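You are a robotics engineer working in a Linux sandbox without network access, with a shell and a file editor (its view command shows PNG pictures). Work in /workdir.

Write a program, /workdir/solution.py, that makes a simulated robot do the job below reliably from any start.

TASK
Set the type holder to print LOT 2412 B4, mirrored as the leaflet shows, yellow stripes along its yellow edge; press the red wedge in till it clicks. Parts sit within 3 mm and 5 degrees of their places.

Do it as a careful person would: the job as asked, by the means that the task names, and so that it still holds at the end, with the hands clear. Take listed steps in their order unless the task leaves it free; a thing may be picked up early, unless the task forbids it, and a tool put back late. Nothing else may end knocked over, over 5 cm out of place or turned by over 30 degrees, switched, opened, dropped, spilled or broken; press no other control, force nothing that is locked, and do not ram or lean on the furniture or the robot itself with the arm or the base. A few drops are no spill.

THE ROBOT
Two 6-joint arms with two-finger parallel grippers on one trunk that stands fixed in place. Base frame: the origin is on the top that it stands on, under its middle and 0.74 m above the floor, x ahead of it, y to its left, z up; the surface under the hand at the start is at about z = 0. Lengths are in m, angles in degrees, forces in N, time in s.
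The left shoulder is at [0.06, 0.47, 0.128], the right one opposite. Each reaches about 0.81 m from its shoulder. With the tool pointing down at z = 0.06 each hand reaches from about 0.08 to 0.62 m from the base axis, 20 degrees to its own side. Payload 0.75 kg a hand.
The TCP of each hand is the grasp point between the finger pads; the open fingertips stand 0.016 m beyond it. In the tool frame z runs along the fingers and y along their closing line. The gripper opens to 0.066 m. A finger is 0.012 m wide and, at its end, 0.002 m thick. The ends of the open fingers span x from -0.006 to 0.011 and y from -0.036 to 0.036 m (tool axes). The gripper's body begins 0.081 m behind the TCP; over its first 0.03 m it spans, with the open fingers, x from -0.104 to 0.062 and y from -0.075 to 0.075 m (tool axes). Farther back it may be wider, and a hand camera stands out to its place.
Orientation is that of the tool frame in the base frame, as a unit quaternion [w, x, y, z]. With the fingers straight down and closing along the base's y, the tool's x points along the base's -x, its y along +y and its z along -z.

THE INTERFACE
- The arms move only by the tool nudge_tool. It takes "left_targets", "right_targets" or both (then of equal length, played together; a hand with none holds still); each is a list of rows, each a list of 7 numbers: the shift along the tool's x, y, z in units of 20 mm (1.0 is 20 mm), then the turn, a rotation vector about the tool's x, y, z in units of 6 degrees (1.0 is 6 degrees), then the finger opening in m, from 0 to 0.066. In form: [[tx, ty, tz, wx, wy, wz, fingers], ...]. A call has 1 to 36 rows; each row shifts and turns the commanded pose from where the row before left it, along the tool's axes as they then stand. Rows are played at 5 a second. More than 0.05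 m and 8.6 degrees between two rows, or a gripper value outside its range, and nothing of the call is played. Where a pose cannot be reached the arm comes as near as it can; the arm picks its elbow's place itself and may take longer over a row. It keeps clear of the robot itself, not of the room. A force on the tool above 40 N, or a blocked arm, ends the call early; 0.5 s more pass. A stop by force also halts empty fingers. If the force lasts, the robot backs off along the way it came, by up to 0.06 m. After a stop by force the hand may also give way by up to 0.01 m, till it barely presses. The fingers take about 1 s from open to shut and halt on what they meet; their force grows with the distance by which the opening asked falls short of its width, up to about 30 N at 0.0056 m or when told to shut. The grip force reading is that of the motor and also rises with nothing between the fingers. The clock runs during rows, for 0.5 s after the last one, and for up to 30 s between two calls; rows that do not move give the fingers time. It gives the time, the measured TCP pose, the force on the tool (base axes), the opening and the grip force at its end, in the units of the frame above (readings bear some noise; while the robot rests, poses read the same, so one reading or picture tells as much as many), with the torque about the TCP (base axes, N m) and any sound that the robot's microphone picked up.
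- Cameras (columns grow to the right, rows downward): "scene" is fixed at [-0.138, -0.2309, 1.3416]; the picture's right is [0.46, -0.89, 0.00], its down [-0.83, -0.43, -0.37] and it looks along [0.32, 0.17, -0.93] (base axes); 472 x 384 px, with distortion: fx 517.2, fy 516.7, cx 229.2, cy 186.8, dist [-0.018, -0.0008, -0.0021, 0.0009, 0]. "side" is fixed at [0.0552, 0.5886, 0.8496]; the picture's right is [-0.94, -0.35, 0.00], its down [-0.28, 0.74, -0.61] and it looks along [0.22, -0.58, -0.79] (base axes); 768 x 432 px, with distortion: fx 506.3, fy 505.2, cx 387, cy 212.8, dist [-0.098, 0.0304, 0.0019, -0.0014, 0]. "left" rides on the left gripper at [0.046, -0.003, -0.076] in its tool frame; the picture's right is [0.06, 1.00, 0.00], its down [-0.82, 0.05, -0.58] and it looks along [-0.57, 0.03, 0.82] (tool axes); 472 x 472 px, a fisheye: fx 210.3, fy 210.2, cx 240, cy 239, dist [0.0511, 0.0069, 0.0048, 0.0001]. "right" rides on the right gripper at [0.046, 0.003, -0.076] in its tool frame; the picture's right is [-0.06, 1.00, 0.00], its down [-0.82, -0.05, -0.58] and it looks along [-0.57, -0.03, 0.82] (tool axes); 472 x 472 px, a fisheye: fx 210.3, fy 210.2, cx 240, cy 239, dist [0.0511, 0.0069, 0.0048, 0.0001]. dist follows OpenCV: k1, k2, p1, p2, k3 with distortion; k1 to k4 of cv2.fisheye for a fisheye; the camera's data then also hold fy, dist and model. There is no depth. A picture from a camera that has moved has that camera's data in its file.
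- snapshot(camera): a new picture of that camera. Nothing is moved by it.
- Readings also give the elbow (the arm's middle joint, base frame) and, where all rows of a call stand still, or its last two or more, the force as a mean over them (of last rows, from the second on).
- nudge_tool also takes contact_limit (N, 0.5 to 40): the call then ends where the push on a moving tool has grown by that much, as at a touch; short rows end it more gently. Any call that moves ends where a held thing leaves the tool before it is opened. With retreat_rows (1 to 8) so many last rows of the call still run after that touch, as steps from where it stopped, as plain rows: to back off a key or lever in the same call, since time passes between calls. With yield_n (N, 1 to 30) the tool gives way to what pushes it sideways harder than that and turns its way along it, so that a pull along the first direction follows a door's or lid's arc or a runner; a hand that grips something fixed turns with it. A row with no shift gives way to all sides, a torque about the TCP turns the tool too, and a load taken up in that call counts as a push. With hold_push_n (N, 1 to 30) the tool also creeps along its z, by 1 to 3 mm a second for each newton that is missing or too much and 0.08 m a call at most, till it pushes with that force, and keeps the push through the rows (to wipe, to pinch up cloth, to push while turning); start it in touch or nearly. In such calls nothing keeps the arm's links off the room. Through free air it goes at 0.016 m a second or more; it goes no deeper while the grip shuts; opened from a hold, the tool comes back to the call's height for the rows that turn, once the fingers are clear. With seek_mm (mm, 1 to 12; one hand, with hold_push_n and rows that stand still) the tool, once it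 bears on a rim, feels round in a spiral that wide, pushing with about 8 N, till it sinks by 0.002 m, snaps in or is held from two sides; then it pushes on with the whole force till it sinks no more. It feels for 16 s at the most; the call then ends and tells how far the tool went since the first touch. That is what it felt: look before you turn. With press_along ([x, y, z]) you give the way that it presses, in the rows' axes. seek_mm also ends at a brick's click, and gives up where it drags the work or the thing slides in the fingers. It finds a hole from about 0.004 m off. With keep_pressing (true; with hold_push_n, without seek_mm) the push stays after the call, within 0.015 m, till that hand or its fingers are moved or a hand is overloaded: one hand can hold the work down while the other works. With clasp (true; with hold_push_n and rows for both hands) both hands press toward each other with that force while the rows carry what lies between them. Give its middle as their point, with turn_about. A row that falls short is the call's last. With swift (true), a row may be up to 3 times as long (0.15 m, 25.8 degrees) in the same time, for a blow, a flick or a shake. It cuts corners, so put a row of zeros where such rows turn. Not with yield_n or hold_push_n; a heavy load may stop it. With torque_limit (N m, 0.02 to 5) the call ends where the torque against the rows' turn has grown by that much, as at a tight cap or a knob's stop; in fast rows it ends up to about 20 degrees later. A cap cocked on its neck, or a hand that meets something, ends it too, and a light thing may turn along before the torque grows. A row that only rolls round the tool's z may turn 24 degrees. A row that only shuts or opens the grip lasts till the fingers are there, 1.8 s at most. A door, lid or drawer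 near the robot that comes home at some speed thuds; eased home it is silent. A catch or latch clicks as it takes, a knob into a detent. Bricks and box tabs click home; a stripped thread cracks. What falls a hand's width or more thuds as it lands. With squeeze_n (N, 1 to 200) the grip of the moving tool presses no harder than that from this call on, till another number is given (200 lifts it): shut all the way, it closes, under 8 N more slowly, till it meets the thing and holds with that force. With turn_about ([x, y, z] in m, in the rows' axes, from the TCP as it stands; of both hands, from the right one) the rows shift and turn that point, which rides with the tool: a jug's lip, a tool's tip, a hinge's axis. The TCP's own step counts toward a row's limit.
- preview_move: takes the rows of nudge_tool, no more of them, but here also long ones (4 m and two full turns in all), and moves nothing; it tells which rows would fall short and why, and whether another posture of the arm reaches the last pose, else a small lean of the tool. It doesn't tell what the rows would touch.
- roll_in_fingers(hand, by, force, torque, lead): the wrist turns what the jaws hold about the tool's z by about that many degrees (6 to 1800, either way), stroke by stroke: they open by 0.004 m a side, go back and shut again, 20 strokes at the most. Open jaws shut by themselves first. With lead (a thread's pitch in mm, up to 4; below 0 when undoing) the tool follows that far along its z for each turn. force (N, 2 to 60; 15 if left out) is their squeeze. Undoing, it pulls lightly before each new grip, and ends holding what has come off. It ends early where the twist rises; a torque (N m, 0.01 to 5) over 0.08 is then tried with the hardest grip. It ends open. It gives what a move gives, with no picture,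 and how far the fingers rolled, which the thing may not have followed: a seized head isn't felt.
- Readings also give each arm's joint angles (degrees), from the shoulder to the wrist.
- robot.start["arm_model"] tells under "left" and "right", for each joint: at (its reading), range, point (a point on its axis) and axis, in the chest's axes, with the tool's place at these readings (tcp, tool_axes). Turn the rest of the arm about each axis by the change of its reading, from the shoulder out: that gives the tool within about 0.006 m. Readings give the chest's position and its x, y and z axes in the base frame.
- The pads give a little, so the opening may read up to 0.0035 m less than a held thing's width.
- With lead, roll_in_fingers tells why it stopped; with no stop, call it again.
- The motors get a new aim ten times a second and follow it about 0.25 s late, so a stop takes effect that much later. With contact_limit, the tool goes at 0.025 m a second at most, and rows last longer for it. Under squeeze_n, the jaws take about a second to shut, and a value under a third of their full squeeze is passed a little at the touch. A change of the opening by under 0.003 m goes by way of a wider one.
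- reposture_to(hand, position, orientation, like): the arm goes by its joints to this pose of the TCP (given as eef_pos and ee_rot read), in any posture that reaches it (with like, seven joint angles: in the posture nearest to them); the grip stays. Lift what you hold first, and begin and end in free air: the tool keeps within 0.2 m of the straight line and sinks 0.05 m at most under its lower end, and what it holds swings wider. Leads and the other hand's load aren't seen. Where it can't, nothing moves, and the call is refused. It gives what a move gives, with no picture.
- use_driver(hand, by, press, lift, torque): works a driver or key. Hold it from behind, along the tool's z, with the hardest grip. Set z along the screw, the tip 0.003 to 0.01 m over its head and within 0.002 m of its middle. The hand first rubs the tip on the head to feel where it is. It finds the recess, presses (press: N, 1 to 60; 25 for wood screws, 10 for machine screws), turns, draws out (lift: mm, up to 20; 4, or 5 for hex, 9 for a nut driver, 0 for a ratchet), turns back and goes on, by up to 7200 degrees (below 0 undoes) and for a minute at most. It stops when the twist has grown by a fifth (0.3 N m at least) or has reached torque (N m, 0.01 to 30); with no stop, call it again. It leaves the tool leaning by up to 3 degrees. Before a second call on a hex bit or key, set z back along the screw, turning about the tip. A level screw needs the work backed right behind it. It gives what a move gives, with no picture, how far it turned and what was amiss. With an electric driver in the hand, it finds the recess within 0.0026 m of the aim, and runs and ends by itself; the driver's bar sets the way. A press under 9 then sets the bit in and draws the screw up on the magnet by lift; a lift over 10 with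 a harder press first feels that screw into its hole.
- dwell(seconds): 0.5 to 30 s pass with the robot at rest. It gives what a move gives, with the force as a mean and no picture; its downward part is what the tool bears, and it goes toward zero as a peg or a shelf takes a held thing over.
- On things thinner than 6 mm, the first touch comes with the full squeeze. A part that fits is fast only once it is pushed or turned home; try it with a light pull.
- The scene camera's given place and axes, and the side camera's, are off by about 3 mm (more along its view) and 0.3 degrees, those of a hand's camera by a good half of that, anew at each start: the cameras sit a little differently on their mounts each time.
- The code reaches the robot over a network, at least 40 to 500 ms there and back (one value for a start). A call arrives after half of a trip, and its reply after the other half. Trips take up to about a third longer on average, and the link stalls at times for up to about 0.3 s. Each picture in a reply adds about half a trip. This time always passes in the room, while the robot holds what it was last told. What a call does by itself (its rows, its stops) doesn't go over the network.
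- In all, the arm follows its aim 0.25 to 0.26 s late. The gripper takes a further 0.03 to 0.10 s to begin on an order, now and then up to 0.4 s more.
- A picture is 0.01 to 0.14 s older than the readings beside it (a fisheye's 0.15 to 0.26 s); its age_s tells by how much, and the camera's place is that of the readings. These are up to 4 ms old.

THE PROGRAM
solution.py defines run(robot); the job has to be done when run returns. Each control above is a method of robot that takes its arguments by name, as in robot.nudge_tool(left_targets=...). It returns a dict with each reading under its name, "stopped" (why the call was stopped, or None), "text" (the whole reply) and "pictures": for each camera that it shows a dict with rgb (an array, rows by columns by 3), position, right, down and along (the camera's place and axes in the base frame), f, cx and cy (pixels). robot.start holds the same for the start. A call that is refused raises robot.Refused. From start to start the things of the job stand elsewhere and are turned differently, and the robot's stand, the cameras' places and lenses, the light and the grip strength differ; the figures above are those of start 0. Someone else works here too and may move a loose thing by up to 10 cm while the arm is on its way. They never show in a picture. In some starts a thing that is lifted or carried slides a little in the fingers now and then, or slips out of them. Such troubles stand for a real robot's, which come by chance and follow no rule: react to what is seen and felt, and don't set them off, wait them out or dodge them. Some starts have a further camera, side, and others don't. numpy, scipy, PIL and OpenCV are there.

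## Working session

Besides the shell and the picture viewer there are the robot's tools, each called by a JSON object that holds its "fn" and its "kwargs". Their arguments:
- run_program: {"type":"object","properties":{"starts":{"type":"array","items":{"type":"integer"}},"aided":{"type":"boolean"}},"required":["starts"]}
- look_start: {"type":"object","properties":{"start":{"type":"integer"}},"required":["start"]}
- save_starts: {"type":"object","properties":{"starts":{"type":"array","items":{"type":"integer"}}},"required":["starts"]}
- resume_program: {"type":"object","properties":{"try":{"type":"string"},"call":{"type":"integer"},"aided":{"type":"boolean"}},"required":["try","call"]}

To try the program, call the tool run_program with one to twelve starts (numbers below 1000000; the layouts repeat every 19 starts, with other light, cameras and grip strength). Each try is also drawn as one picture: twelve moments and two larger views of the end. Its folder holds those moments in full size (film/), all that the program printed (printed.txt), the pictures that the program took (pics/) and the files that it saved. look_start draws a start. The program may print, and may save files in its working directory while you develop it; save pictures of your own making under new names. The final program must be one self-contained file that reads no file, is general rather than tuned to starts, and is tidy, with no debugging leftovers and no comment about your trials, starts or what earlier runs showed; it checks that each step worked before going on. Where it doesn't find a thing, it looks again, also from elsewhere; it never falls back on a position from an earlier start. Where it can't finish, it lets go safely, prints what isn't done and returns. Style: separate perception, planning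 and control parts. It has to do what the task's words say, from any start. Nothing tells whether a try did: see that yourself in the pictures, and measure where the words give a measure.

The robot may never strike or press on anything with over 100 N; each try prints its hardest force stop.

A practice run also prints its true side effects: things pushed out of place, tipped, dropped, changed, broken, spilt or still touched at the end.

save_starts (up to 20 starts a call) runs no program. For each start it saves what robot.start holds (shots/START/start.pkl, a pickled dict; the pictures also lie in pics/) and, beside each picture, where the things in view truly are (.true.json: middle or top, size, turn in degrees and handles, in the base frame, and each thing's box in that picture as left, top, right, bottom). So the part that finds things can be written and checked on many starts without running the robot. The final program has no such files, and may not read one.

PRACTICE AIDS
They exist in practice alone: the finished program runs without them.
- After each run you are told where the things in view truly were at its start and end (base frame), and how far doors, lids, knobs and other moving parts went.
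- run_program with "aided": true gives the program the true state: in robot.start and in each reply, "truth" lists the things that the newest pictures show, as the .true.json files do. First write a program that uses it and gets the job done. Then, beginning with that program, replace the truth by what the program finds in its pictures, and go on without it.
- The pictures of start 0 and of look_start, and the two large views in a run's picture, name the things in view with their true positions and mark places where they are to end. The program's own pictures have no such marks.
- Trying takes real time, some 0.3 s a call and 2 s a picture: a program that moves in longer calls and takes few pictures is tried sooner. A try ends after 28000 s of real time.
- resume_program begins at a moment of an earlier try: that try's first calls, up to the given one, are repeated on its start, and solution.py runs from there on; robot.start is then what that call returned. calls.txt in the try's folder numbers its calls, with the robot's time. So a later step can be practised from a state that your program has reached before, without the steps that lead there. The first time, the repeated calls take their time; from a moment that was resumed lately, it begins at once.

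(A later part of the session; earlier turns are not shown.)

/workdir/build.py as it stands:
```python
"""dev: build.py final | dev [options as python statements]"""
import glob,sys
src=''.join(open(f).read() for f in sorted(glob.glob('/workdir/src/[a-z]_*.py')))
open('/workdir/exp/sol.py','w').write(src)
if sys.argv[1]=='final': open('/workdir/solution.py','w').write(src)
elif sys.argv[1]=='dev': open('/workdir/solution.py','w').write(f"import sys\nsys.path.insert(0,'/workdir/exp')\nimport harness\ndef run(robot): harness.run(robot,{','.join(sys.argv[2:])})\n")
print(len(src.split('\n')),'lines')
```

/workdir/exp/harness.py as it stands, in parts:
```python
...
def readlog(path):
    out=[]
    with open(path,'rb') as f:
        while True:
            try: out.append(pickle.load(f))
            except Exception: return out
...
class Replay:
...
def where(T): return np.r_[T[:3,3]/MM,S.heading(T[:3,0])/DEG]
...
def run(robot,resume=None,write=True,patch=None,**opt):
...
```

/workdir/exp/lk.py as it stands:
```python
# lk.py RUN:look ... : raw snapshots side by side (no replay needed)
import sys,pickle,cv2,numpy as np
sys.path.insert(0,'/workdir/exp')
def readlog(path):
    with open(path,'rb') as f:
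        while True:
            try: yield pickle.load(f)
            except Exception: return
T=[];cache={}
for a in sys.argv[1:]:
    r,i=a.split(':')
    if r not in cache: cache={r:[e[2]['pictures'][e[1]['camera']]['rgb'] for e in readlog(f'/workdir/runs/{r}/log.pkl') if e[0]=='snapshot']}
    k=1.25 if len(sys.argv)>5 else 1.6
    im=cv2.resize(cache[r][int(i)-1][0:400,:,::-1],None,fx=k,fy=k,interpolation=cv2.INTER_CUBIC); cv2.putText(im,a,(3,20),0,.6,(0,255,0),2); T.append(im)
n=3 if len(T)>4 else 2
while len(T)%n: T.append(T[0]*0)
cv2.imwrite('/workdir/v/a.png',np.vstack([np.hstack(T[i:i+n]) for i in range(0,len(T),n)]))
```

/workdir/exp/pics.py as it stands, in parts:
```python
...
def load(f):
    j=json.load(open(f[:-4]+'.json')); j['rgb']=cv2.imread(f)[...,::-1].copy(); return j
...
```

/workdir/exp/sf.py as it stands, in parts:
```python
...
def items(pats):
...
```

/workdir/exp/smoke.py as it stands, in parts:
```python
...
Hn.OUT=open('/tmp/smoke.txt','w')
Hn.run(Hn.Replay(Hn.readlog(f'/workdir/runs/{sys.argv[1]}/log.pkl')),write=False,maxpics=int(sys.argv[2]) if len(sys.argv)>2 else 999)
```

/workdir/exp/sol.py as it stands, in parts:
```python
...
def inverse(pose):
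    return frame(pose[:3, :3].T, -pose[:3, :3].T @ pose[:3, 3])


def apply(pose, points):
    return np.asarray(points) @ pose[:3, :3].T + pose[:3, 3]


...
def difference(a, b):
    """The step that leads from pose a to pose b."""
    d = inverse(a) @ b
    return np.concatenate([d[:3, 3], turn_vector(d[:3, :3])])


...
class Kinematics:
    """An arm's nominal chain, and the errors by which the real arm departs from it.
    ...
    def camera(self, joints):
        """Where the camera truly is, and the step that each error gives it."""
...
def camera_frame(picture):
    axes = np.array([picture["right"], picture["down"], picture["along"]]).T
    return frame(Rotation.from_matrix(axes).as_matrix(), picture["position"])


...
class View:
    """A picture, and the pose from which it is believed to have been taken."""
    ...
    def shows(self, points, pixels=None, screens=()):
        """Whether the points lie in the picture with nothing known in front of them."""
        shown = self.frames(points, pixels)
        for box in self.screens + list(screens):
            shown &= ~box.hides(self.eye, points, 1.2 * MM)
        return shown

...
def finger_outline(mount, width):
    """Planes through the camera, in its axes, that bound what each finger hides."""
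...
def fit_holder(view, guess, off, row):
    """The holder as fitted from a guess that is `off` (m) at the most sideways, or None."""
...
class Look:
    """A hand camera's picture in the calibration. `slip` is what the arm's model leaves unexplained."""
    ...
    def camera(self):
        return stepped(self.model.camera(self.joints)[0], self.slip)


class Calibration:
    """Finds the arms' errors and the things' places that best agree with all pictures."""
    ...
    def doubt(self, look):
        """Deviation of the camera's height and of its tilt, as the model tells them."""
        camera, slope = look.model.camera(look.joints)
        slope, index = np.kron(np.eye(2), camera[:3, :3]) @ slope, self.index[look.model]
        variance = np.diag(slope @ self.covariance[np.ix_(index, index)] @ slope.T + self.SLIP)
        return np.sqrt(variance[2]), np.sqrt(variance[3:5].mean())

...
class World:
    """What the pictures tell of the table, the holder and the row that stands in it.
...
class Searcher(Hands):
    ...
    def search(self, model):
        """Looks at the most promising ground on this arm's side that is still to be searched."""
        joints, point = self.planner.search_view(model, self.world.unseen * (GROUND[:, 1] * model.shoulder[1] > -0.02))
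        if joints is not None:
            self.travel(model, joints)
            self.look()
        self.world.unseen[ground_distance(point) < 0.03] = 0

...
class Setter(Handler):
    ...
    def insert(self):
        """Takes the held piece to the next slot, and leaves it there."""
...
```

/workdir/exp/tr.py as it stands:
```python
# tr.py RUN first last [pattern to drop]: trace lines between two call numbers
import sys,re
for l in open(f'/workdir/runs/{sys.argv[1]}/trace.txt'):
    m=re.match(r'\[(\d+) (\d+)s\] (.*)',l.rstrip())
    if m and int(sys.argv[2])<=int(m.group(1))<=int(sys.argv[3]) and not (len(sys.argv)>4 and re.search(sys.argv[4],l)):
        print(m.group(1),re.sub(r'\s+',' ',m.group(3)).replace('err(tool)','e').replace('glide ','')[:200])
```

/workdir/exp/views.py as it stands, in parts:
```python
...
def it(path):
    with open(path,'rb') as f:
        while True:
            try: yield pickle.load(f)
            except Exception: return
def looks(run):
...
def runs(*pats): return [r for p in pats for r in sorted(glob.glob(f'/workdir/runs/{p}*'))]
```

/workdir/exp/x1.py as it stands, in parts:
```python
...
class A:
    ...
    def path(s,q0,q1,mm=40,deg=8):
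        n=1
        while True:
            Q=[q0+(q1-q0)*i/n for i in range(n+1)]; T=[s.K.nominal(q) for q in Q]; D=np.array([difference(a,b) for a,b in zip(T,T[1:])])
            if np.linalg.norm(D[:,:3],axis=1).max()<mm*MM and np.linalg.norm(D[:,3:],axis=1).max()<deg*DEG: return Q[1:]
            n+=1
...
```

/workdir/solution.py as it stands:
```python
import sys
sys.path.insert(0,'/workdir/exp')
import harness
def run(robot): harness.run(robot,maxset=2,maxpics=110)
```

```bash
cd /workdir; python3 exp/tr.py 030_start1019 0 2000 ' z=| fingers ' | cut -c1-200 | head -90
```

```text
3 look#1 view l [234 28 152] d=5.7/1.02 4 H-missed
5 forget 4 [189.0 19.5 2.1 -28.1]
5 look#2 view l [165 111 122] d=5.2/1.11 H-missed
7 look#3 view l [251 103 106] d=4.0/0.95 4 H-missed
9 look#4 search l [330 402 165] d=6.6/1.19 H-missed
11 look#5 search l [479 239 156] d=3.9/0.80 T H-missed
13 look#6 search l [166 276 165] d=4.0/0.75 8,7 H-missed
15 look#7 search l [482 540 150] d=5.7/1.00 H-missed
17 look#8 search l [472 46 165] d=4.6/0.79 H-missed
19 look#9 search l [265 541 166] d=4.3/1.02 1 H-missed
21 look#10 search l [-2 138 150] d=4.8/1.09 H-missed
24 look#11 view r [220 64 151] d=2.1/0.70 4 H[314.6 43.0 -0.0 -56.2]
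26 look#12 view r [379 50 123] d=0.7/0.32 H[313.9 54.8 -0.0 -58.2]
28 look#13 view r [272 25 97] d=0.6/0.31 2,4 H[309.4 50.7 0.0 -56.8]
30 look#14 search r [316 -372 166] d=3.7/0.51 5
32 look#15 search r [118 -266 167] d=3.3/0.35 L
34 look#16 search r [478 -215 150] d=1.2/0.29 2,4 H[309.2 51.6 0.0 -56.6]
36 look#17 search r [482 -520 157] d=2.7/0.48
38 look#18 search r [214 -415 169] d=2.7/0.32 L
40 look#19 search r [129 -82 149] d=1.0/0.22 2,3,4,5,wedge H[309.6 52.4 0.0 -56.8]
42 look#20 search r [97 -319 166] d=1.8/0.23 L
44 look#21 search r [235 -211 152] d=1.1/0.19 3,5,2 H[309.6 52.5 0.0 -56.6]
46 look#22 search r [433 -141 158] d=0.8/0.25 3,5,2,4
46 surveyed 2(207,-94,-0) 3(283,-130,4) 4(158,71,1) T(400,261,2) 8(89,309,2) 7(264,335,2) 1(174,446,1) 4(188,27,-0) 5(282,-211,5) L(186,-316,1) 2(440,-211,-0) 4(476,-165,0) wedge(104,-108,2) missing [
46 == advance 0 [] real 153s cpu 37s
46 pick L [185.9 -315.7 1.2 -66.7] right lean 0 swing 0 open 42 cost 0.0 -> slot
49 look#23 as_pla r [183 -311 47] d=1.2/0.20 L,wedge
53 look#24 as_pla r [184 -314 29] d=1.2/0.20 L,wedge
55 forget L [185.6 -316.7 2.1 -67.4]
58 look#25 look_a r [350 -12 69] d=0.5/0.19 2,3 H[309.7 52.2 0.0 -56.7] load seat[3.3 0.3 27.1] p0 inH[79.7 -2.7 42.1 -0.2] err[0.9 0.9 -0.9] tilt 2/2
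62 look#26 look_a r [353 -11 59] d=0.5/0.18 2 H[309.7 52.2 0.0 -56.8] load seat[3.3 0.5 27.2] p0 inH[79.5 1.2 31.5 -0.3] err[-0.5 0.6 -1.5] tilt 1/1
67 look#27 look_a r [353 -14 40] d=0.5/0.17 H[309.6 52.0 0.0 -56.8] load seat[3.2 0.5 27.6] p0 inH[82.4 -0.1 12.6 -0.4] err[-0.1 1.1 -1.4] tilt 0/1
72 == advance 1 [-0.8] real 200s cpu 40s
73 look#28 check_ r [352 -14 84] d=0.5/0.17 2,3 H[310.0 52.0 0.0 -56.8]
73  row + [-0.8]
75 look#29 search r [515 -240 159] d=1.0/0.21 2,4
77 look#30 search r [161 -600 153] d=1.6/0.39
79 look#31 search r [124 -20 158] d=0.7/0.20 2,3,4,wedge,space H[309.9 52.4 0.0 -56.7]
81 look#32 search r [522 -541 155] d=1.9/0.30
84 look#33 search r [-40 -137 153] d=1.0/0.22 wedge
87 look#34 search l [309 194 158] d=2.1/0.55 4,8,7,None:side H-missed
89 forget T [400.4 259.1 2.9 -6.4]
89 look#35 view l [386 132 94] d=2.4/0.58 H[281.5 77.0 -0.0 -48.5]
89 pick None:side [439.3 97.5 2.0 160.0] left lean 34 swing 0 open 42 cost 5.3 -> [406.3 83.6 9.5 30.0] tilt 68
92 look#36 as_pla l [436 99 49] d=2.7/0.67
92 forget None:side [439.3 97.5 2.0 160.0]
92 == advance 1 [-0.8] real 259s cpu 50s
95 look#37 search l [424 48 160] d=2.4/0.44 4 H[297.7 51.7 0.0 -55.6]
97 look#38 search l [484 159 160] d=2.4/0.44 T,None:down H[291.3 55.6 0.0 -53.6]
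99 forget None:down [500.3 68.2 1.7 168.7]
99 look#39 view l [485 102 87] d=2.4/0.56 T H-missed
101 look#40 search l [517 104 165] d=2.3/0.49 H-missed
103 look#41 search l [357 60 161] d=1.7/0.41 T,None:end H[293.2 49.7 -0.0 -55.7]
106 look#42 view r [445 -34 67] d=0.5/0.17
110 look#43 view l [468 84 72] d=1.8/0.36 H-missed
113 look#44 view l [500 73 88] d=2.2/0.42 H-missed
116 forget None:end [498.5 22.8 1.7 76.9]
116 look#45 view r [497 -21 84] d=0.7/0.18 H[310.3 50.6 0.0 -56.1]
119 look#46 search l [457 73 152] d=1.5/0.41 T H[309.9 50.9 0.0 -56.0]
121 look#47 search l [448 226 152] d=1.5/0.41 T,8 H[310.1 50.4 0.0 -55.3]
124 look#48 search r [497 -122 156] d=0.6/0.20 2,4
127 look#49 search l [9 357 170] d=3.4/0.71 B,space
129 look#50 search l [531 539 154] d=3.5/0.59
131 forget space [116.4 154.0 0.8 33.6]
131 look#51 search l [121 150 160] d=1.9/0.42 B,8,4,space H-missed
133 look#52 search l [-37 580 159] d=3.5/0.95 H-missed
136 forget T [448.5 216.7 -0.8 -8.4]
136 forget T [435.1 225.8 1.3 -10.9]
136 look#53 search l [517 250 156] d=2.1/0.37 T,O H[313.2 51.3 -0.0 -53.9]
136 pick O [487.7 307.7 0.4 53.1] left lean 24 swing 0 open 42 cost 2.7 -> slot
139 forget O [487.7 307.7 0.4 53.1]
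139 look#54 as_pla l [488 308 53] d=1.6/0.40
139 == advance 1 [-0.8] real 429s cpu 73s
142 look#55 search l [492 314 167] d=1.7/0.41 T
144 forget T [457.0 248.2 0.6 -0.5]
144 look#56 search l [341 278 163] d=1.3/0.30 1,7,8 H[310.1 59.7 0.0 -55.4]
147 look#57 search r [268 -333 148] d=1.0/0.20 3,5 H[308.5 52.9 -0.0 -55.7]
149 look#58 search r [157 -126 157] d=0.8/0.16 2,3,4,wedge H[309.1 52.8 -0.0 -55.9]
151 look#59 search r [414 -410 165] d=0.9/0.21 2
153 forget 4 [456.7 -133.5 1.0 106.5]
153 look#60 search r [371 -136 160] d=0.6/0.16 2,4 H[309.0 52.7 -0.0 -56.0]
155 look#61 search r [85 -290 165] d=1.0/0.17
157 look#62 search r [281 -526 157] d=1.0/0.25 None:end
159 look#63 view r [317 -552 75] d=1.2/0.24
161 pick None:end [384.7 -556.7 1.9 0.1] right lean 34 swing 0 open 30 cost 2.8 -> [233.2 -348.3 10.0 120.0] tilt 79
165 forget None:end [384.7 -556.7 1.9 0.1]
165 look#64 as_pla r [394 -557 48] d=1.4/0.23
165 == advance 1 [-0.8] real 502s cpu 82s
168 look#65 search r [378 -475 162] d=1.1/0.21
170 forget 4 [181.0 30.0 3.4 -32.1]
```

```bash
cd /workdir && cat src/f_map.py && python3 exp/lk.py 030_start1019:1 030_start1019:2 030_start1019:3 030_start1019:11
```

```text
# ---------------------------------------------------------------- perception: map and calibration

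LEVEL = [0, 1, 2, 5]


@dataclass(eq=False)
class Thing:
    """Something that rests level. `pose` is the mean of all pictures, `latest` what the newest one says."""
    form: Form
    pose: np.ndarray
    anchor: np.ndarray
    doubt: np.ndarray
    latest: np.ndarray
    reading: np.ndarray = None
    faced: bool = False
    clarity: float = 0.0
    view: View = None
    misses: int = 0

    @classmethod
    def at(cls, sighting, level, leeway):
        """A thing as first sighted, whose foot is within about `leeway` of a level."""
        pose = flat_frame(*sighting.pose[:2, 3], level, heading(sighting.pose[:3, 0]))
        return cls(sighting.form, pose, pose, np.array([0.1, 0.1, leeway, 1]), pose)

    def note(self, sighting, view):
        """Counts a sighting in. Near pictures weigh far more in the reading of the glyph."""
        self.view, self.misses, self.clarity = view, 0, max(self.clarity, sighting.merit / sighting.distance)
        self.faced |= sighting.faced
        if sighting.reading is not None:
            weighted = sighting.reading * (0.2 / sighting.distance) ** 4
            self.reading = weighted if self.reading is None else self.reading + weighted

    @property
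    def label(self):
        if self.form.kind != "type":
            return self.form.kind
        return None if self.reading is None else GLYPHS[self.reading.argmax()]

    def resembles(self, label):
        return self.reading is not None and label in GLYPHS and self.reading[GLYPHS.index(label)] > 0.8 * self.reading.max()

    @property
    def box(self):
        return self.form.box(self.latest)


@dataclass(eq=False)
class Look:
    """A hand camera's picture in the calibration. `slip` is what the arm's model leaves unexplained."""
    model: Kinematics
    joints: np.ndarray
    slip: np.ndarray = field(default_factory=lambda: np.zeros(6))
    ties: list = field(default_factory=list)

    def camera(self):
        return stepped(self.model.camera(self.joints)[0], self.slip)


class Calibration:
    """Finds the arms' errors and the things' places that best agree with all pictures."""

    SLIP = spread(0.4, 0.12)

    def __init__(self, models):
        self.looks = []
        self.index = {model: np.arange(18) + 18 * k for k, model in enumerate(models)}
        self.models = models
        self.covariance = np.diag(np.tile(Kinematics.ERROR_SPREAD, len(models)) ** 2)

    def doubt(self, look):
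        """Deviation of the camera's height and of its tilt, as the model tells them."""
        camera, slope = look.model.camera(look.joints)
        slope, index = np.kron(np.eye(2), camera[:3, :3]) @ slope, self.index[look.model]
        variance = np.diag(slope @ self.covariance[np.ix_(index, index)] @ slope.T + self.SLIP)
        return np.sqrt(variance[2]), np.sqrt(variance[3:5].mean())

    @staticmethod
    def noise(sighting):
        floor = spread(0.15, 0.1) if sighting.form is HOLDER else spread(0.2 + 1.5 * sighting.distance, 1)
        return np.linalg.inv(sighting.weight) + floor

    def agrees(self, look, thing, sighting):
        """Whether a sighting can be of this thing, unmoved."""
        camera, slope = look.model.camera(look.joints)
        relative = inverse(camera) @ thing.pose
        miss, lever = difference(sighting.seen, relative), -step_map(relative)
        rows, index, scatter = lever @ slope, self.index[look.model], lever @ self.SLIP @ lever.T + self.noise(sighting)
        if thing in self.index:
            rows, index = np.hstack([rows, np.eye(6)[:, LEVEL]]), np.r_[index, self.index[thing]]
        else:
            scatter[LEVEL, LEVEL] += thing.doubt ** 2
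        scatter += rows @ self.covariance[np.ix_(index, index)] @ rows.T
        scatter += spread(0.6, 0.5) if thing.form is HOLDER else spread(1.2, 2.5)
        return miss @ np.linalg.solve(scatter, miss) < 25

    def tie(self, look, thing, sighting):
        if not look.ties:
            self.looks = self.looks[:30] + self.looks[30:][-60:] + [look]
        look.ties.append([thing, sighting.seen, np.linalg.inv(self.noise(sighting)), True])

    def solve(self, rounds):
        things = list(dict.fromkeys(tie[0] for look in self.looks for tie in look.ties))
        self.index, size = {model: self.index[model] for model in self.models}, 18 * len(self.models)
        for items, count in (things, 4), (self.looks, 6):
            self.index.update({item: size + count * k + np.arange(count) for k, item in enumerate(items)})
            size += count * len(items)
        for _ in range(rounds):
            matrix, pull = self.equations(things, size)
            step = -np.linalg.solve(matrix, pull)
            for model in self.models:
                model.errors = model.errors + step[self.index[model]]
            for look in self.looks:
                look.slip = look.slip + step[self.index[look]]
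            for thing in things:
                thing.pose = stepped(thing.pose, np.eye(6)[:, LEVEL] @ step[self.index[thing]])
        self.covariance = np.linalg.inv(matrix)

    def equations(self, things, size):
        """Normal equations. A tie counts less the worse it fits, but in full the first time."""
        matrix, pull = np.zeros((size, size)), np.zeros(size)
        priors = [(model, model.errors, Kinematics.ERROR_SPREAD ** 2) for model in self.models]
        priors += [(look, look.slip, np.diag(self.SLIP)) for look in self.looks]
        priors += [(thing, difference(thing.anchor, thing.pose)[LEVEL], thing.doubt ** 2) for thing in things]
        for item, miss, variance in priors:
            matrix[self.index[item], self.index[item]] = 1 / variance
            pull[self.index[item]] = miss / variance
        for look in self.looks:
            camera, slope = look.model.camera(look.joints)
            back, slope = inverse(stepped(camera, look.slip)), np.hstack([slope, np.eye(6)])
            for tie in look.ties:
                thing, seen, weight, fresh = tie
                relative = back @ thing.pose
                miss = difference(seen, relative)
                weight, tie[3] = weight if fresh else weight / (1 + miss @ weight @ miss / 12), False
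                rows = np.hstack([-step_map(relative) @ slope, np.eye(6)[:, LEVEL]])
                index = np.concatenate([self.index[look.model], self.index[look], self.index[thing]])
                matrix[index[:, None], index] += rows.T @ weight @ rows
                pull[index] += rows.T @ weight @ miss
        return matrix, pull


def levelled(sighting, camera, near):
    """The pose at the height of `near` and without tilt that best agrees with a sighting."""
    free = [0, 1, 5]
    miss = difference(camera @ sighting.seen, near)
    matrix = sighting.weight[np.ix_(free, free)] + np.diag(1 / np.array([0.7 * MM, 0.7 * MM, 1 * DEG]) ** 2)
    x, y, yaw = -np.linalg.solve(matrix, (sighting.weight @ miss)[free])
    return near @ flat_frame(x, y, 0, yaw)
```

View /workdir/v/a.png

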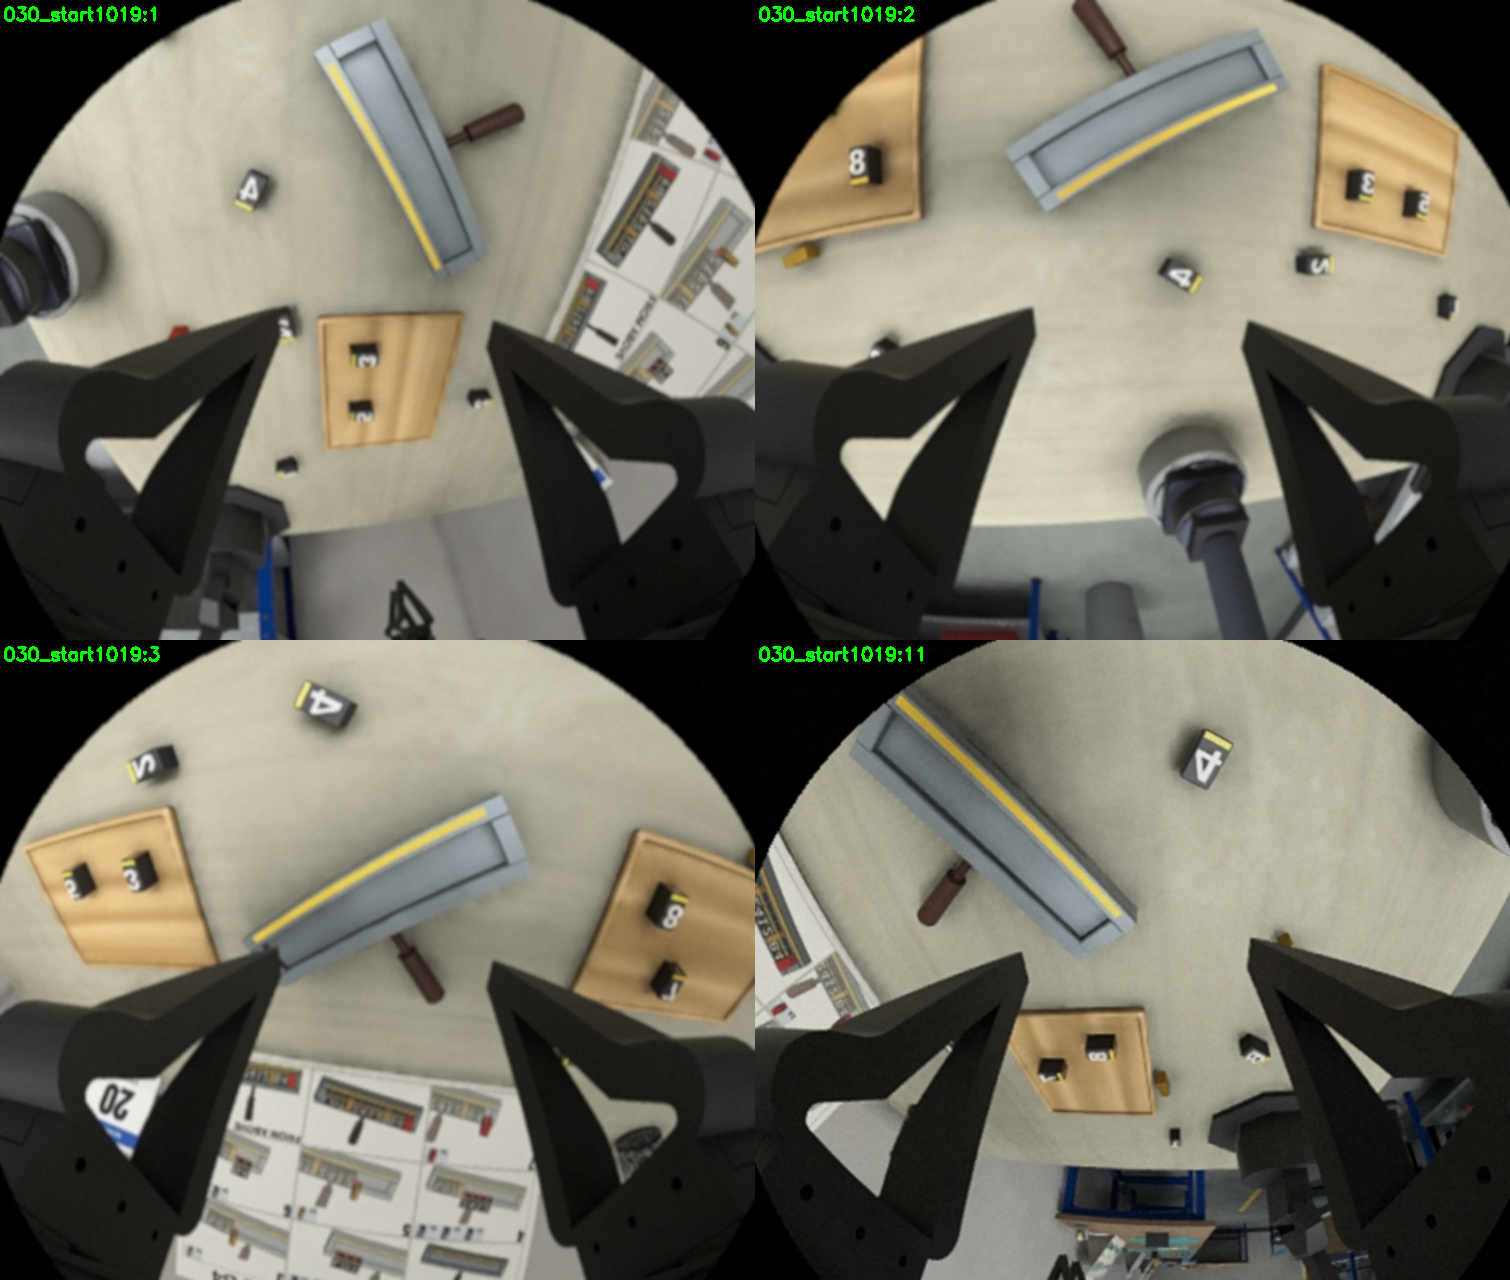

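```bash
cd /workdir && python3 build.py none >/dev/null; sed -n 20,62p exp/harness.py | cut -c1-170; cat > exp/t44.py <<'EOF'
import sys; sys.path.insert(0,'/workdir/exp')
import harness as Hn,numpy as np
S=Hn.S; Hn.OUT=open('/tmp/t.txt','w')
log=Hn.readlog(f'/workdir/runs/{sys.argv[1]}/log.pkl')
u=np.repeat([1e-3,S.DEG],3)
fh=S.fit_holder
def fit(view,guess,off,row):
    s=fh(view,guess,off,row)
    print('   fit',off,Hn.where(guess),s and (round(float(s.support),2),s.marked,round(s.shown,2),(S.difference(guess,s.pose)/u).round(1)))
    return s
S.fit_holder=fit
ti=S.World.take_in
def take(w,model,joints,width,load,pic):
    print('LOOK doubt',np.array(w.calibration.doubt(S.Look(model,joints)))/u[2:4])
    v=ti(w,model,joints,width,load,pic)
    print('   ties',[(t[0].form.kind,t[0].form.rest,t[0].label,Hn.where(t[0].pose)) for l in w.calibration.looks[-1:] if l.joints is joints for t in l.ties])
    print('   err',(model.errors/S.Kinematics.ERROR_SPREAD).round(1),'view moved',(S.difference(S.camera_frame(pic),v.pose)/u).round(1))
    return v
S.World.take_in=take
Hn.run(Hn.Replay(log),write=False,maxpics=int(sys.argv[2]))
EOF
python3 exp/t44.py 030_start1019 4 2>&1 | cut -c1-260; python3 - <<'EOF'
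import cv2,numpy as np
a=[cv2.resize(cv2.imread(f'/workdir/runs/030_start1019/pics/000_{r}.png')[:400],None,fx=1.6,fy=1.6,interpolation=cv2.INTER_CUBIC) for r in ('left','right')]
cv2.imwrite('/workdir/v/a.png',np.hstack(a))
EOF
```

```text
class Logger:
    def __init__(s,robot,start=None,n=0,write=True):
        s.robot=robot; s.start=start or robot.start; s.Refused=robot.Refused; s.n=n; s.t=0; s.truth=[]; s.f=open('log.pkl','wb') if write else None; s.put('start',{},s.st
    def put(s,*e):
        if s.f: pickle.dump(e,s.f); s.f.flush()
    def call(s,name,kw):
        if name=='preview_move' and isinstance(s.robot,Replay) and s.robot.log[s.robot.i+1][0]!=name: return dict(text='')
        r=getattr(s.robot,name)(**kw); s.n+=1; s.put(name,kw,r); s.t=r.get('t',s.t)
        if name=='snapshot': s.truth=r.get('truth',[]); s.pics+=1; s.picture=r['pictures'][kw['camera']]
        elif name=='nudge_tool':
            extra=[l for l in r['text'].split('\n') if l and not l.startswith(('t:','left_','right_','chest','head')) and 'joints allow' not in l]
            if extra or r['stopped']: say('TEXT',r['stopped'],extra)
        return r
    def nudge_tool(s,**kw): return s.call('nudge_tool',kw)
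    def snapshot(s,**kw): return s.call('snapshot',kw)
    def preview_move(s,**kw): return s.call('preview_move',kw)
    def dwell(s,**kw): return s.call('dwell',kw)
class Replay:
    class Refused(Exception): pass
    def __init__(s,log): s.log=log; s.start=log[0][2]; s.i=0
    def __getattr__(s,name):
        def f(**kw):
            s.i+=1
            if s.i>=len(s.log): raise Stop('log ends')
            if s.log[s.i][0]!=name or list(kw)!=list(s.log[s.i][1]): raise Stop(f'diverged at {s.i}')
            return s.log[s.i][2]
        return f
R=None; JOB=None; HOOK=None; OPT={}
OUT=sys.stdout
def say(*a): print(f'[{R.n} {R.t:.0f}s]',*a,flush=True,file=OUT)
def echo(*a):
    say('PRINT',*a)
    if OUT is not sys.stdout: print(f'[{R.n}]',*a)
    if a[0]=='Trying again:':
        OPT['maxset']=OPT.get('maxset',99)-1
        if OPT['maxset']<=0: raise Stop('maxset')
S.print=echo
def name(t): return f"{t.label}{'' if t.form.rest=='upright' else ':'+t.form.rest}"
def where(T): return np.r_[T[:3,3]/MM,S.heading(T[:3,0])/DEG]
FORMS=[f for k in S.FORMS.values() for f in k]+[S.HOLDER]
class P(pickle.Pickler):
    def persistent_id(s,o):
        if isinstance(o,S.Form): return FORMS.index(o)
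LOOK doubt [17.8 3.6]
   fit 0.007 [289.1 45.1 0.0 -60.0] (0.49, np.True_, np.float64(1.0), array([-4.2, 15.9, 54.1, 10.7, -6.6, 3.9]))
   ties [('holder', 'upright', 'holder', array([246.5, 68.3, 0.0, -56.5]))]
   err [-0.1 1.4 1.3 0.9 0.9 -0.1 0.0 -0.0 -0.2 0.0 0.7 0.0 -0.0 -0.0 0.1 0.1 -0.0 -0.0] view moved [-9.3 -8.9 31.1 9.1 3.0 3.0]
LOOK doubt [27.0 3.7]
   fit 0.0025 [246.3 68.2 0.0 -56.5] None
   fit 0.007 [246.3 68.2 0.0 -56.5] None
   fit 0.007 [320.1 29.3 0.0 -55.0] None
   ties [('type', 'upright', '4', array([189.0, 19.5, 2.1, -28.1])), ('type', 'upright', '2', array([209.1, -102.8, 1.0, 10.2])), ('type', 'upright', '3', array([286.0, -140.6, 3.0, -90.0]))]
   err [-0.1 0.0 -0.1 0.7 -0.4 -0.0 0.0 -0.0 -0.1 0.1 0.3 -0.0 -0.0 -0.0 0.0 0.1 0.1 0.0] view moved [2.3 1.3 -1.2 1.3 1.7 0.7]
LOOK doubt [8.8 1.1]
   fit 0.0025 [230.8 50.4 0.0 -57.8] None
   fit 0.007 [230.8 50.4 0.0 -57.8] None
   fit 0.007 [250.2 86.8 0.0 -60.0] None
   ties [('type', 'upright', '4', array([154.2, 69.3, 1.3, -32.0]))]
   err [-0.1 1.5 1.8 1.7 0.8 -0.2 0.1 -0.0 -0.5 -0.4 1.3 0.0 -0.0 -0.0 0.2 0.2 -0.1 -0.1] view moved [-11.5 -39.0 34.7 8.5 -7.1 -4.3]
LOOK doubt [5.2 1.1]
   fit 0.0025 [227.9 61.0 0.0 -57.2] None
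   fit 0.007 [227.9 61.0 0.0 -57.2] None
   fit 0.007 [248.1 118.3 0.0 -55.0] None
   ties []
   err [-0.1 1.5 1.8 1.7 0.8 -0.2 0.1 -0.0 -0.5 -0.4 1.3 0.0 -0.0 -0.0 0.2 0.2 -0.1 -0.1] view moved [-22.6 -21.7 50.8 -7.3 -7.0 -6.0]
LOOK doubt [4.5 0.9]
   fit 0.0025 [227.9 61.0 0.0 -57.2] None
   fit 0.007 [227.9 61.0 0.0 -57.2] None
   fit 0.007 [246.2 101.0 0.0 -60.0] None
   ties [('type', 'upright', '4', array([155.8, 72.7, 0.2, -30.9]))]
   err [-0.1 1.1 1.9 1.2 1.1 -0.0 0.0 -0.0 -0.1 -0.6 1.7 0.0 0.2 0.1 0.1 0.3 0.1 0.1] view moved [21.5 -32.3 21.8 8.4 6.9 3.6]
LOOK doubt [6.6 1.2]
   fit 0.0025 [231.1 69.9 0.0 -56.3] None
   fit 0.007 [231.1 69.9 0.0 -56.3] None
   ties []
   err [-0.1 1.1 1.9 1.2 1.1 -0.0 0.0 -0.0 -0.1 -0.6 1.7 0.0 0.2 0.1 0.1 0.3 0.1 0.1] view moved [6.5 -43.9 1.2 12.0 2.2 -2.2]
[9] STOP maxpics
[9] end real 9s cpu 13s pics 4
```

View /workdir/v/a.png

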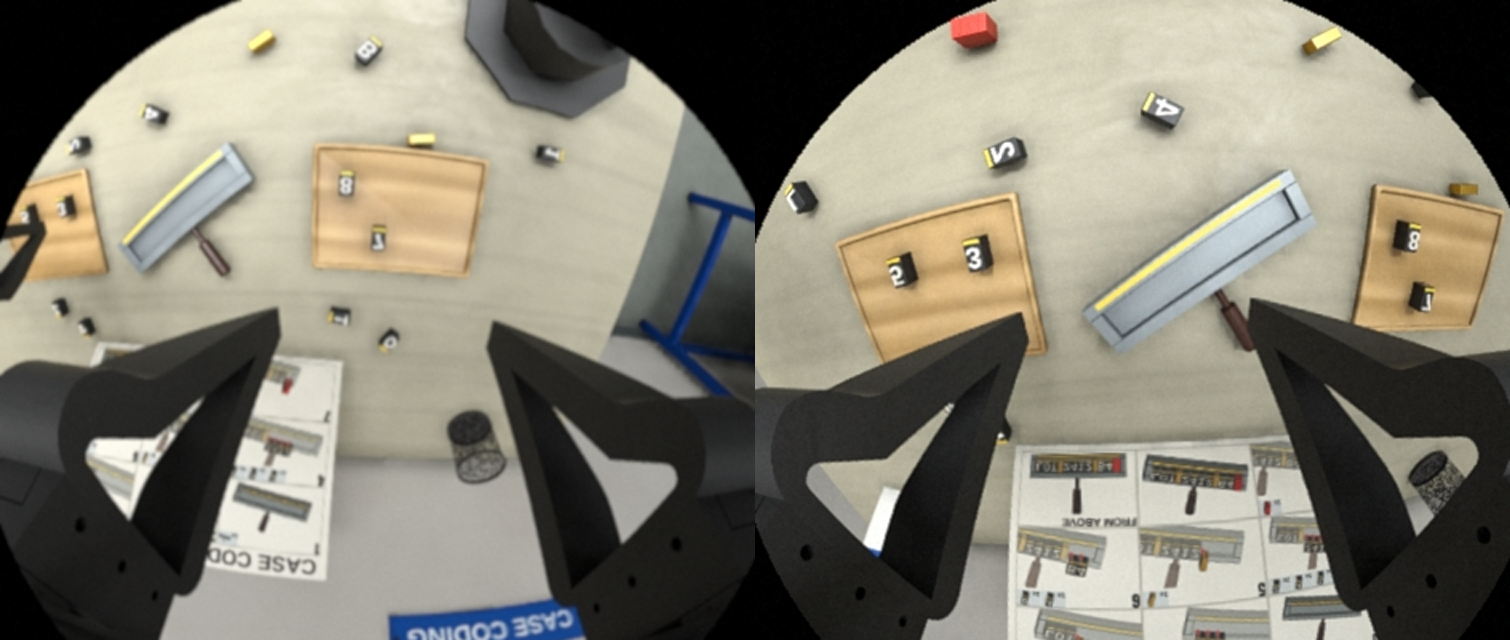

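```bash
cd /workdir; sed -n 1,50p src/i_arm.py | cut -c1-150; cat > exp/mkfirst.py <<'EOF'
# dataset of looks with the nominal (uncalibrated) pose and the true holder-to-camera pose
import sys,glob,pickle,re; sys.path.insert(0,'/workdir/exp')
from views import *
out=[]
for run in runs('021','022','023','026','030_start1024'):
    cks=sorted(glob.glob(run+'/ck*.pkl'),key=lambda f:int(re.search(r'ck(\d+)',f).group(1)))
    if len(cks)<4: continue
    try: job=H.U(open(cks[3],'rb')).load(); first=H.U(open(cks[0],'rb')).load()
    except Exception as e: print(run,e); continue
    n0=int(re.search(r'ck(\d+)',cks[0]).group(1)); last=None; items=[]
    for i,e in enumerate(it(run+'/log.pkl')):
        if i>n0: break
        if e[0]=='start': start=last=e[2]; items+=[(h,e[2]['pictures'][h],last,0) for h in ('left','right')]
        elif e[0]=='nudge_tool': last=e[2]
        elif e[0]=='snapshot': h=e[1]['camera']; items.append((h,e[2]['pictures'][h],last,i))
    models={a.hand:m for m,a in job.arms.items()}; fresh={h:S.Kinematics(start,h) for h in models}; cal=S.Calibration(list(fresh.values())); k=0
    for h,pic,r,i in items:
        q=np.radians(r[h+'_joint angles'])[[0,1,3,4,5,6]]; fingers=S.finger_outline(fresh[h].mount,r[h+'_width'])
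        v=S.View(pic,models[h].camera(q)[0],(2e-3,0.4*S.DEG)); v.fingers=fingers
        pose=first.world.holder.latest; shown=v.shows(S.apply(pose,S.HOLDER.points)).mean()
        s=S.fit_holder(v,pose,5e-3,[]) if shown>0.3 else None
        if s is None and shown>0.3: continue
        look=S.Look(fresh[h],q); k+=1
        out.append(dict(name=f'{run.split("/")[-1]}:{i}{h[0]}',pic=pic,pose=look.camera(),doubt=cal.doubt(look),fingers=fingers,shown=shown,seen=S.inverse(v.pose)@(s.pose if s else pose),support=s and s.support,leaflet=first.world.leaflet,start=i==0))
    print(run.split('/')[-1],k,end='; ',flush=True)
pickle.dump(out,open('/workdir/exp/first.pkl','wb'))
print(len(out),sum(o['shown']>0.5 for o in out))
EOF
time python3 exp/mkfirst.py
```

```text
# ---------------------------------------------------------------- control: one arm

class Arm:
    """Drives one arm in joint space and makes up for the way its soft joints trail their command."""

    LAG = np.array([0.13, 1.0, 0.4, 0.11, 0.2, 0.14]) * DEG
    STIFFNESS = np.array([150.0, 265.0, 250.0, 100.0, 100.0, 30.0])

    def __init__(self, robot, hand, sounds):
        self.robot, self.hand, self.sounds = robot, hand, sounds
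        self.model = Kinematics(robot.start, hand)
        self.bias, self.way, self.opening = np.zeros(6), np.zeros(6), 0.066
        self.read(robot.start)
        self.command = self.joints.copy()

    def read(self, reply):
        w, x, y, z = reply[self.hand + "_ee_rot"]
        pose = frame(Rotation.from_quat([x, y, z, w]).as_matrix(), reply[self.hand + "_eef_pos"])
        coarse = np.radians(reply[self.hand + "_joint angles"])[[0, 1, 3, 4, 5, 6]]
        fine = self.model.nominal_joints(pose, coarse)
        self.joints = coarse if fine is None else fine
        self.width = reply[self.hand + "_width"]
        self.force = np.array(reply[self.hand + "_ft_force"])
        self.sounds += re.findall("snap|pop", str(reply.get("heard")))
        self.stopped = reply.get("stopped") or "out of reach" * ("out of reach" in reply.get("text", ""))

    @property
    def pose(self):
        return self.model.pose(self.joints)

    def rows(self, commands):
        """The argument that takes the command through these joint angles."""
        poses = [self.model.nominal(joints) for joints in [self.command] + commands]
        steps = [difference(a, b) for a, b in zip(poses, poses[1:])]
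        return {self.hand + "_targets": [(step / np.repeat([0.02, 6 * DEG], 3)).tolist() + [self.opening] for step in steps]}

    def play(self, commands):
        """Sends commanded joint angles. Returns whether all of them were played."""
        for first in range(0, len(commands), 36):
            part = commands[first:first + 36]
            self.read(self.robot.nudge_tool(**self.rows(part)))
            self.command = part[-1]
            if self.stopped:
                self.command, self.way = self.joints + self.bias, np.zeros(6)
                return False
        return True

    def permits(self, stops):
021_start77 17; 021_start78 21; 021_start80 17; 021_start81 23; 021_start82 20; 021_start83 25; 021_start84 18; 021_start89 24; 021_start90 24; 021_start91 21; 021_start93 17; 021_start94 19; 022_start100 24; 022_start101 24; 022_start102 23; 022_start103 19; 022_start104 18; 022_start105 15; 022_start106 16; 022_start95 21; 022_start96 20; 022_start97 23; 022_start98 20; 022_start99 17; 023_start107 25; 023_start108 25; 023_start109 23; 023_start110 20; 023_start111 19; 023_start112 17; 023_start113 18; 023_start115 22; 023_start119 24; 023_start121 22; 023_start127 24; 023_start128 22; 026_start1015 23; 026_start14 25; 030_start1024 21; 816 515
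real	0m37.888s
user	0m34.679s
sys	0m3.083s
```

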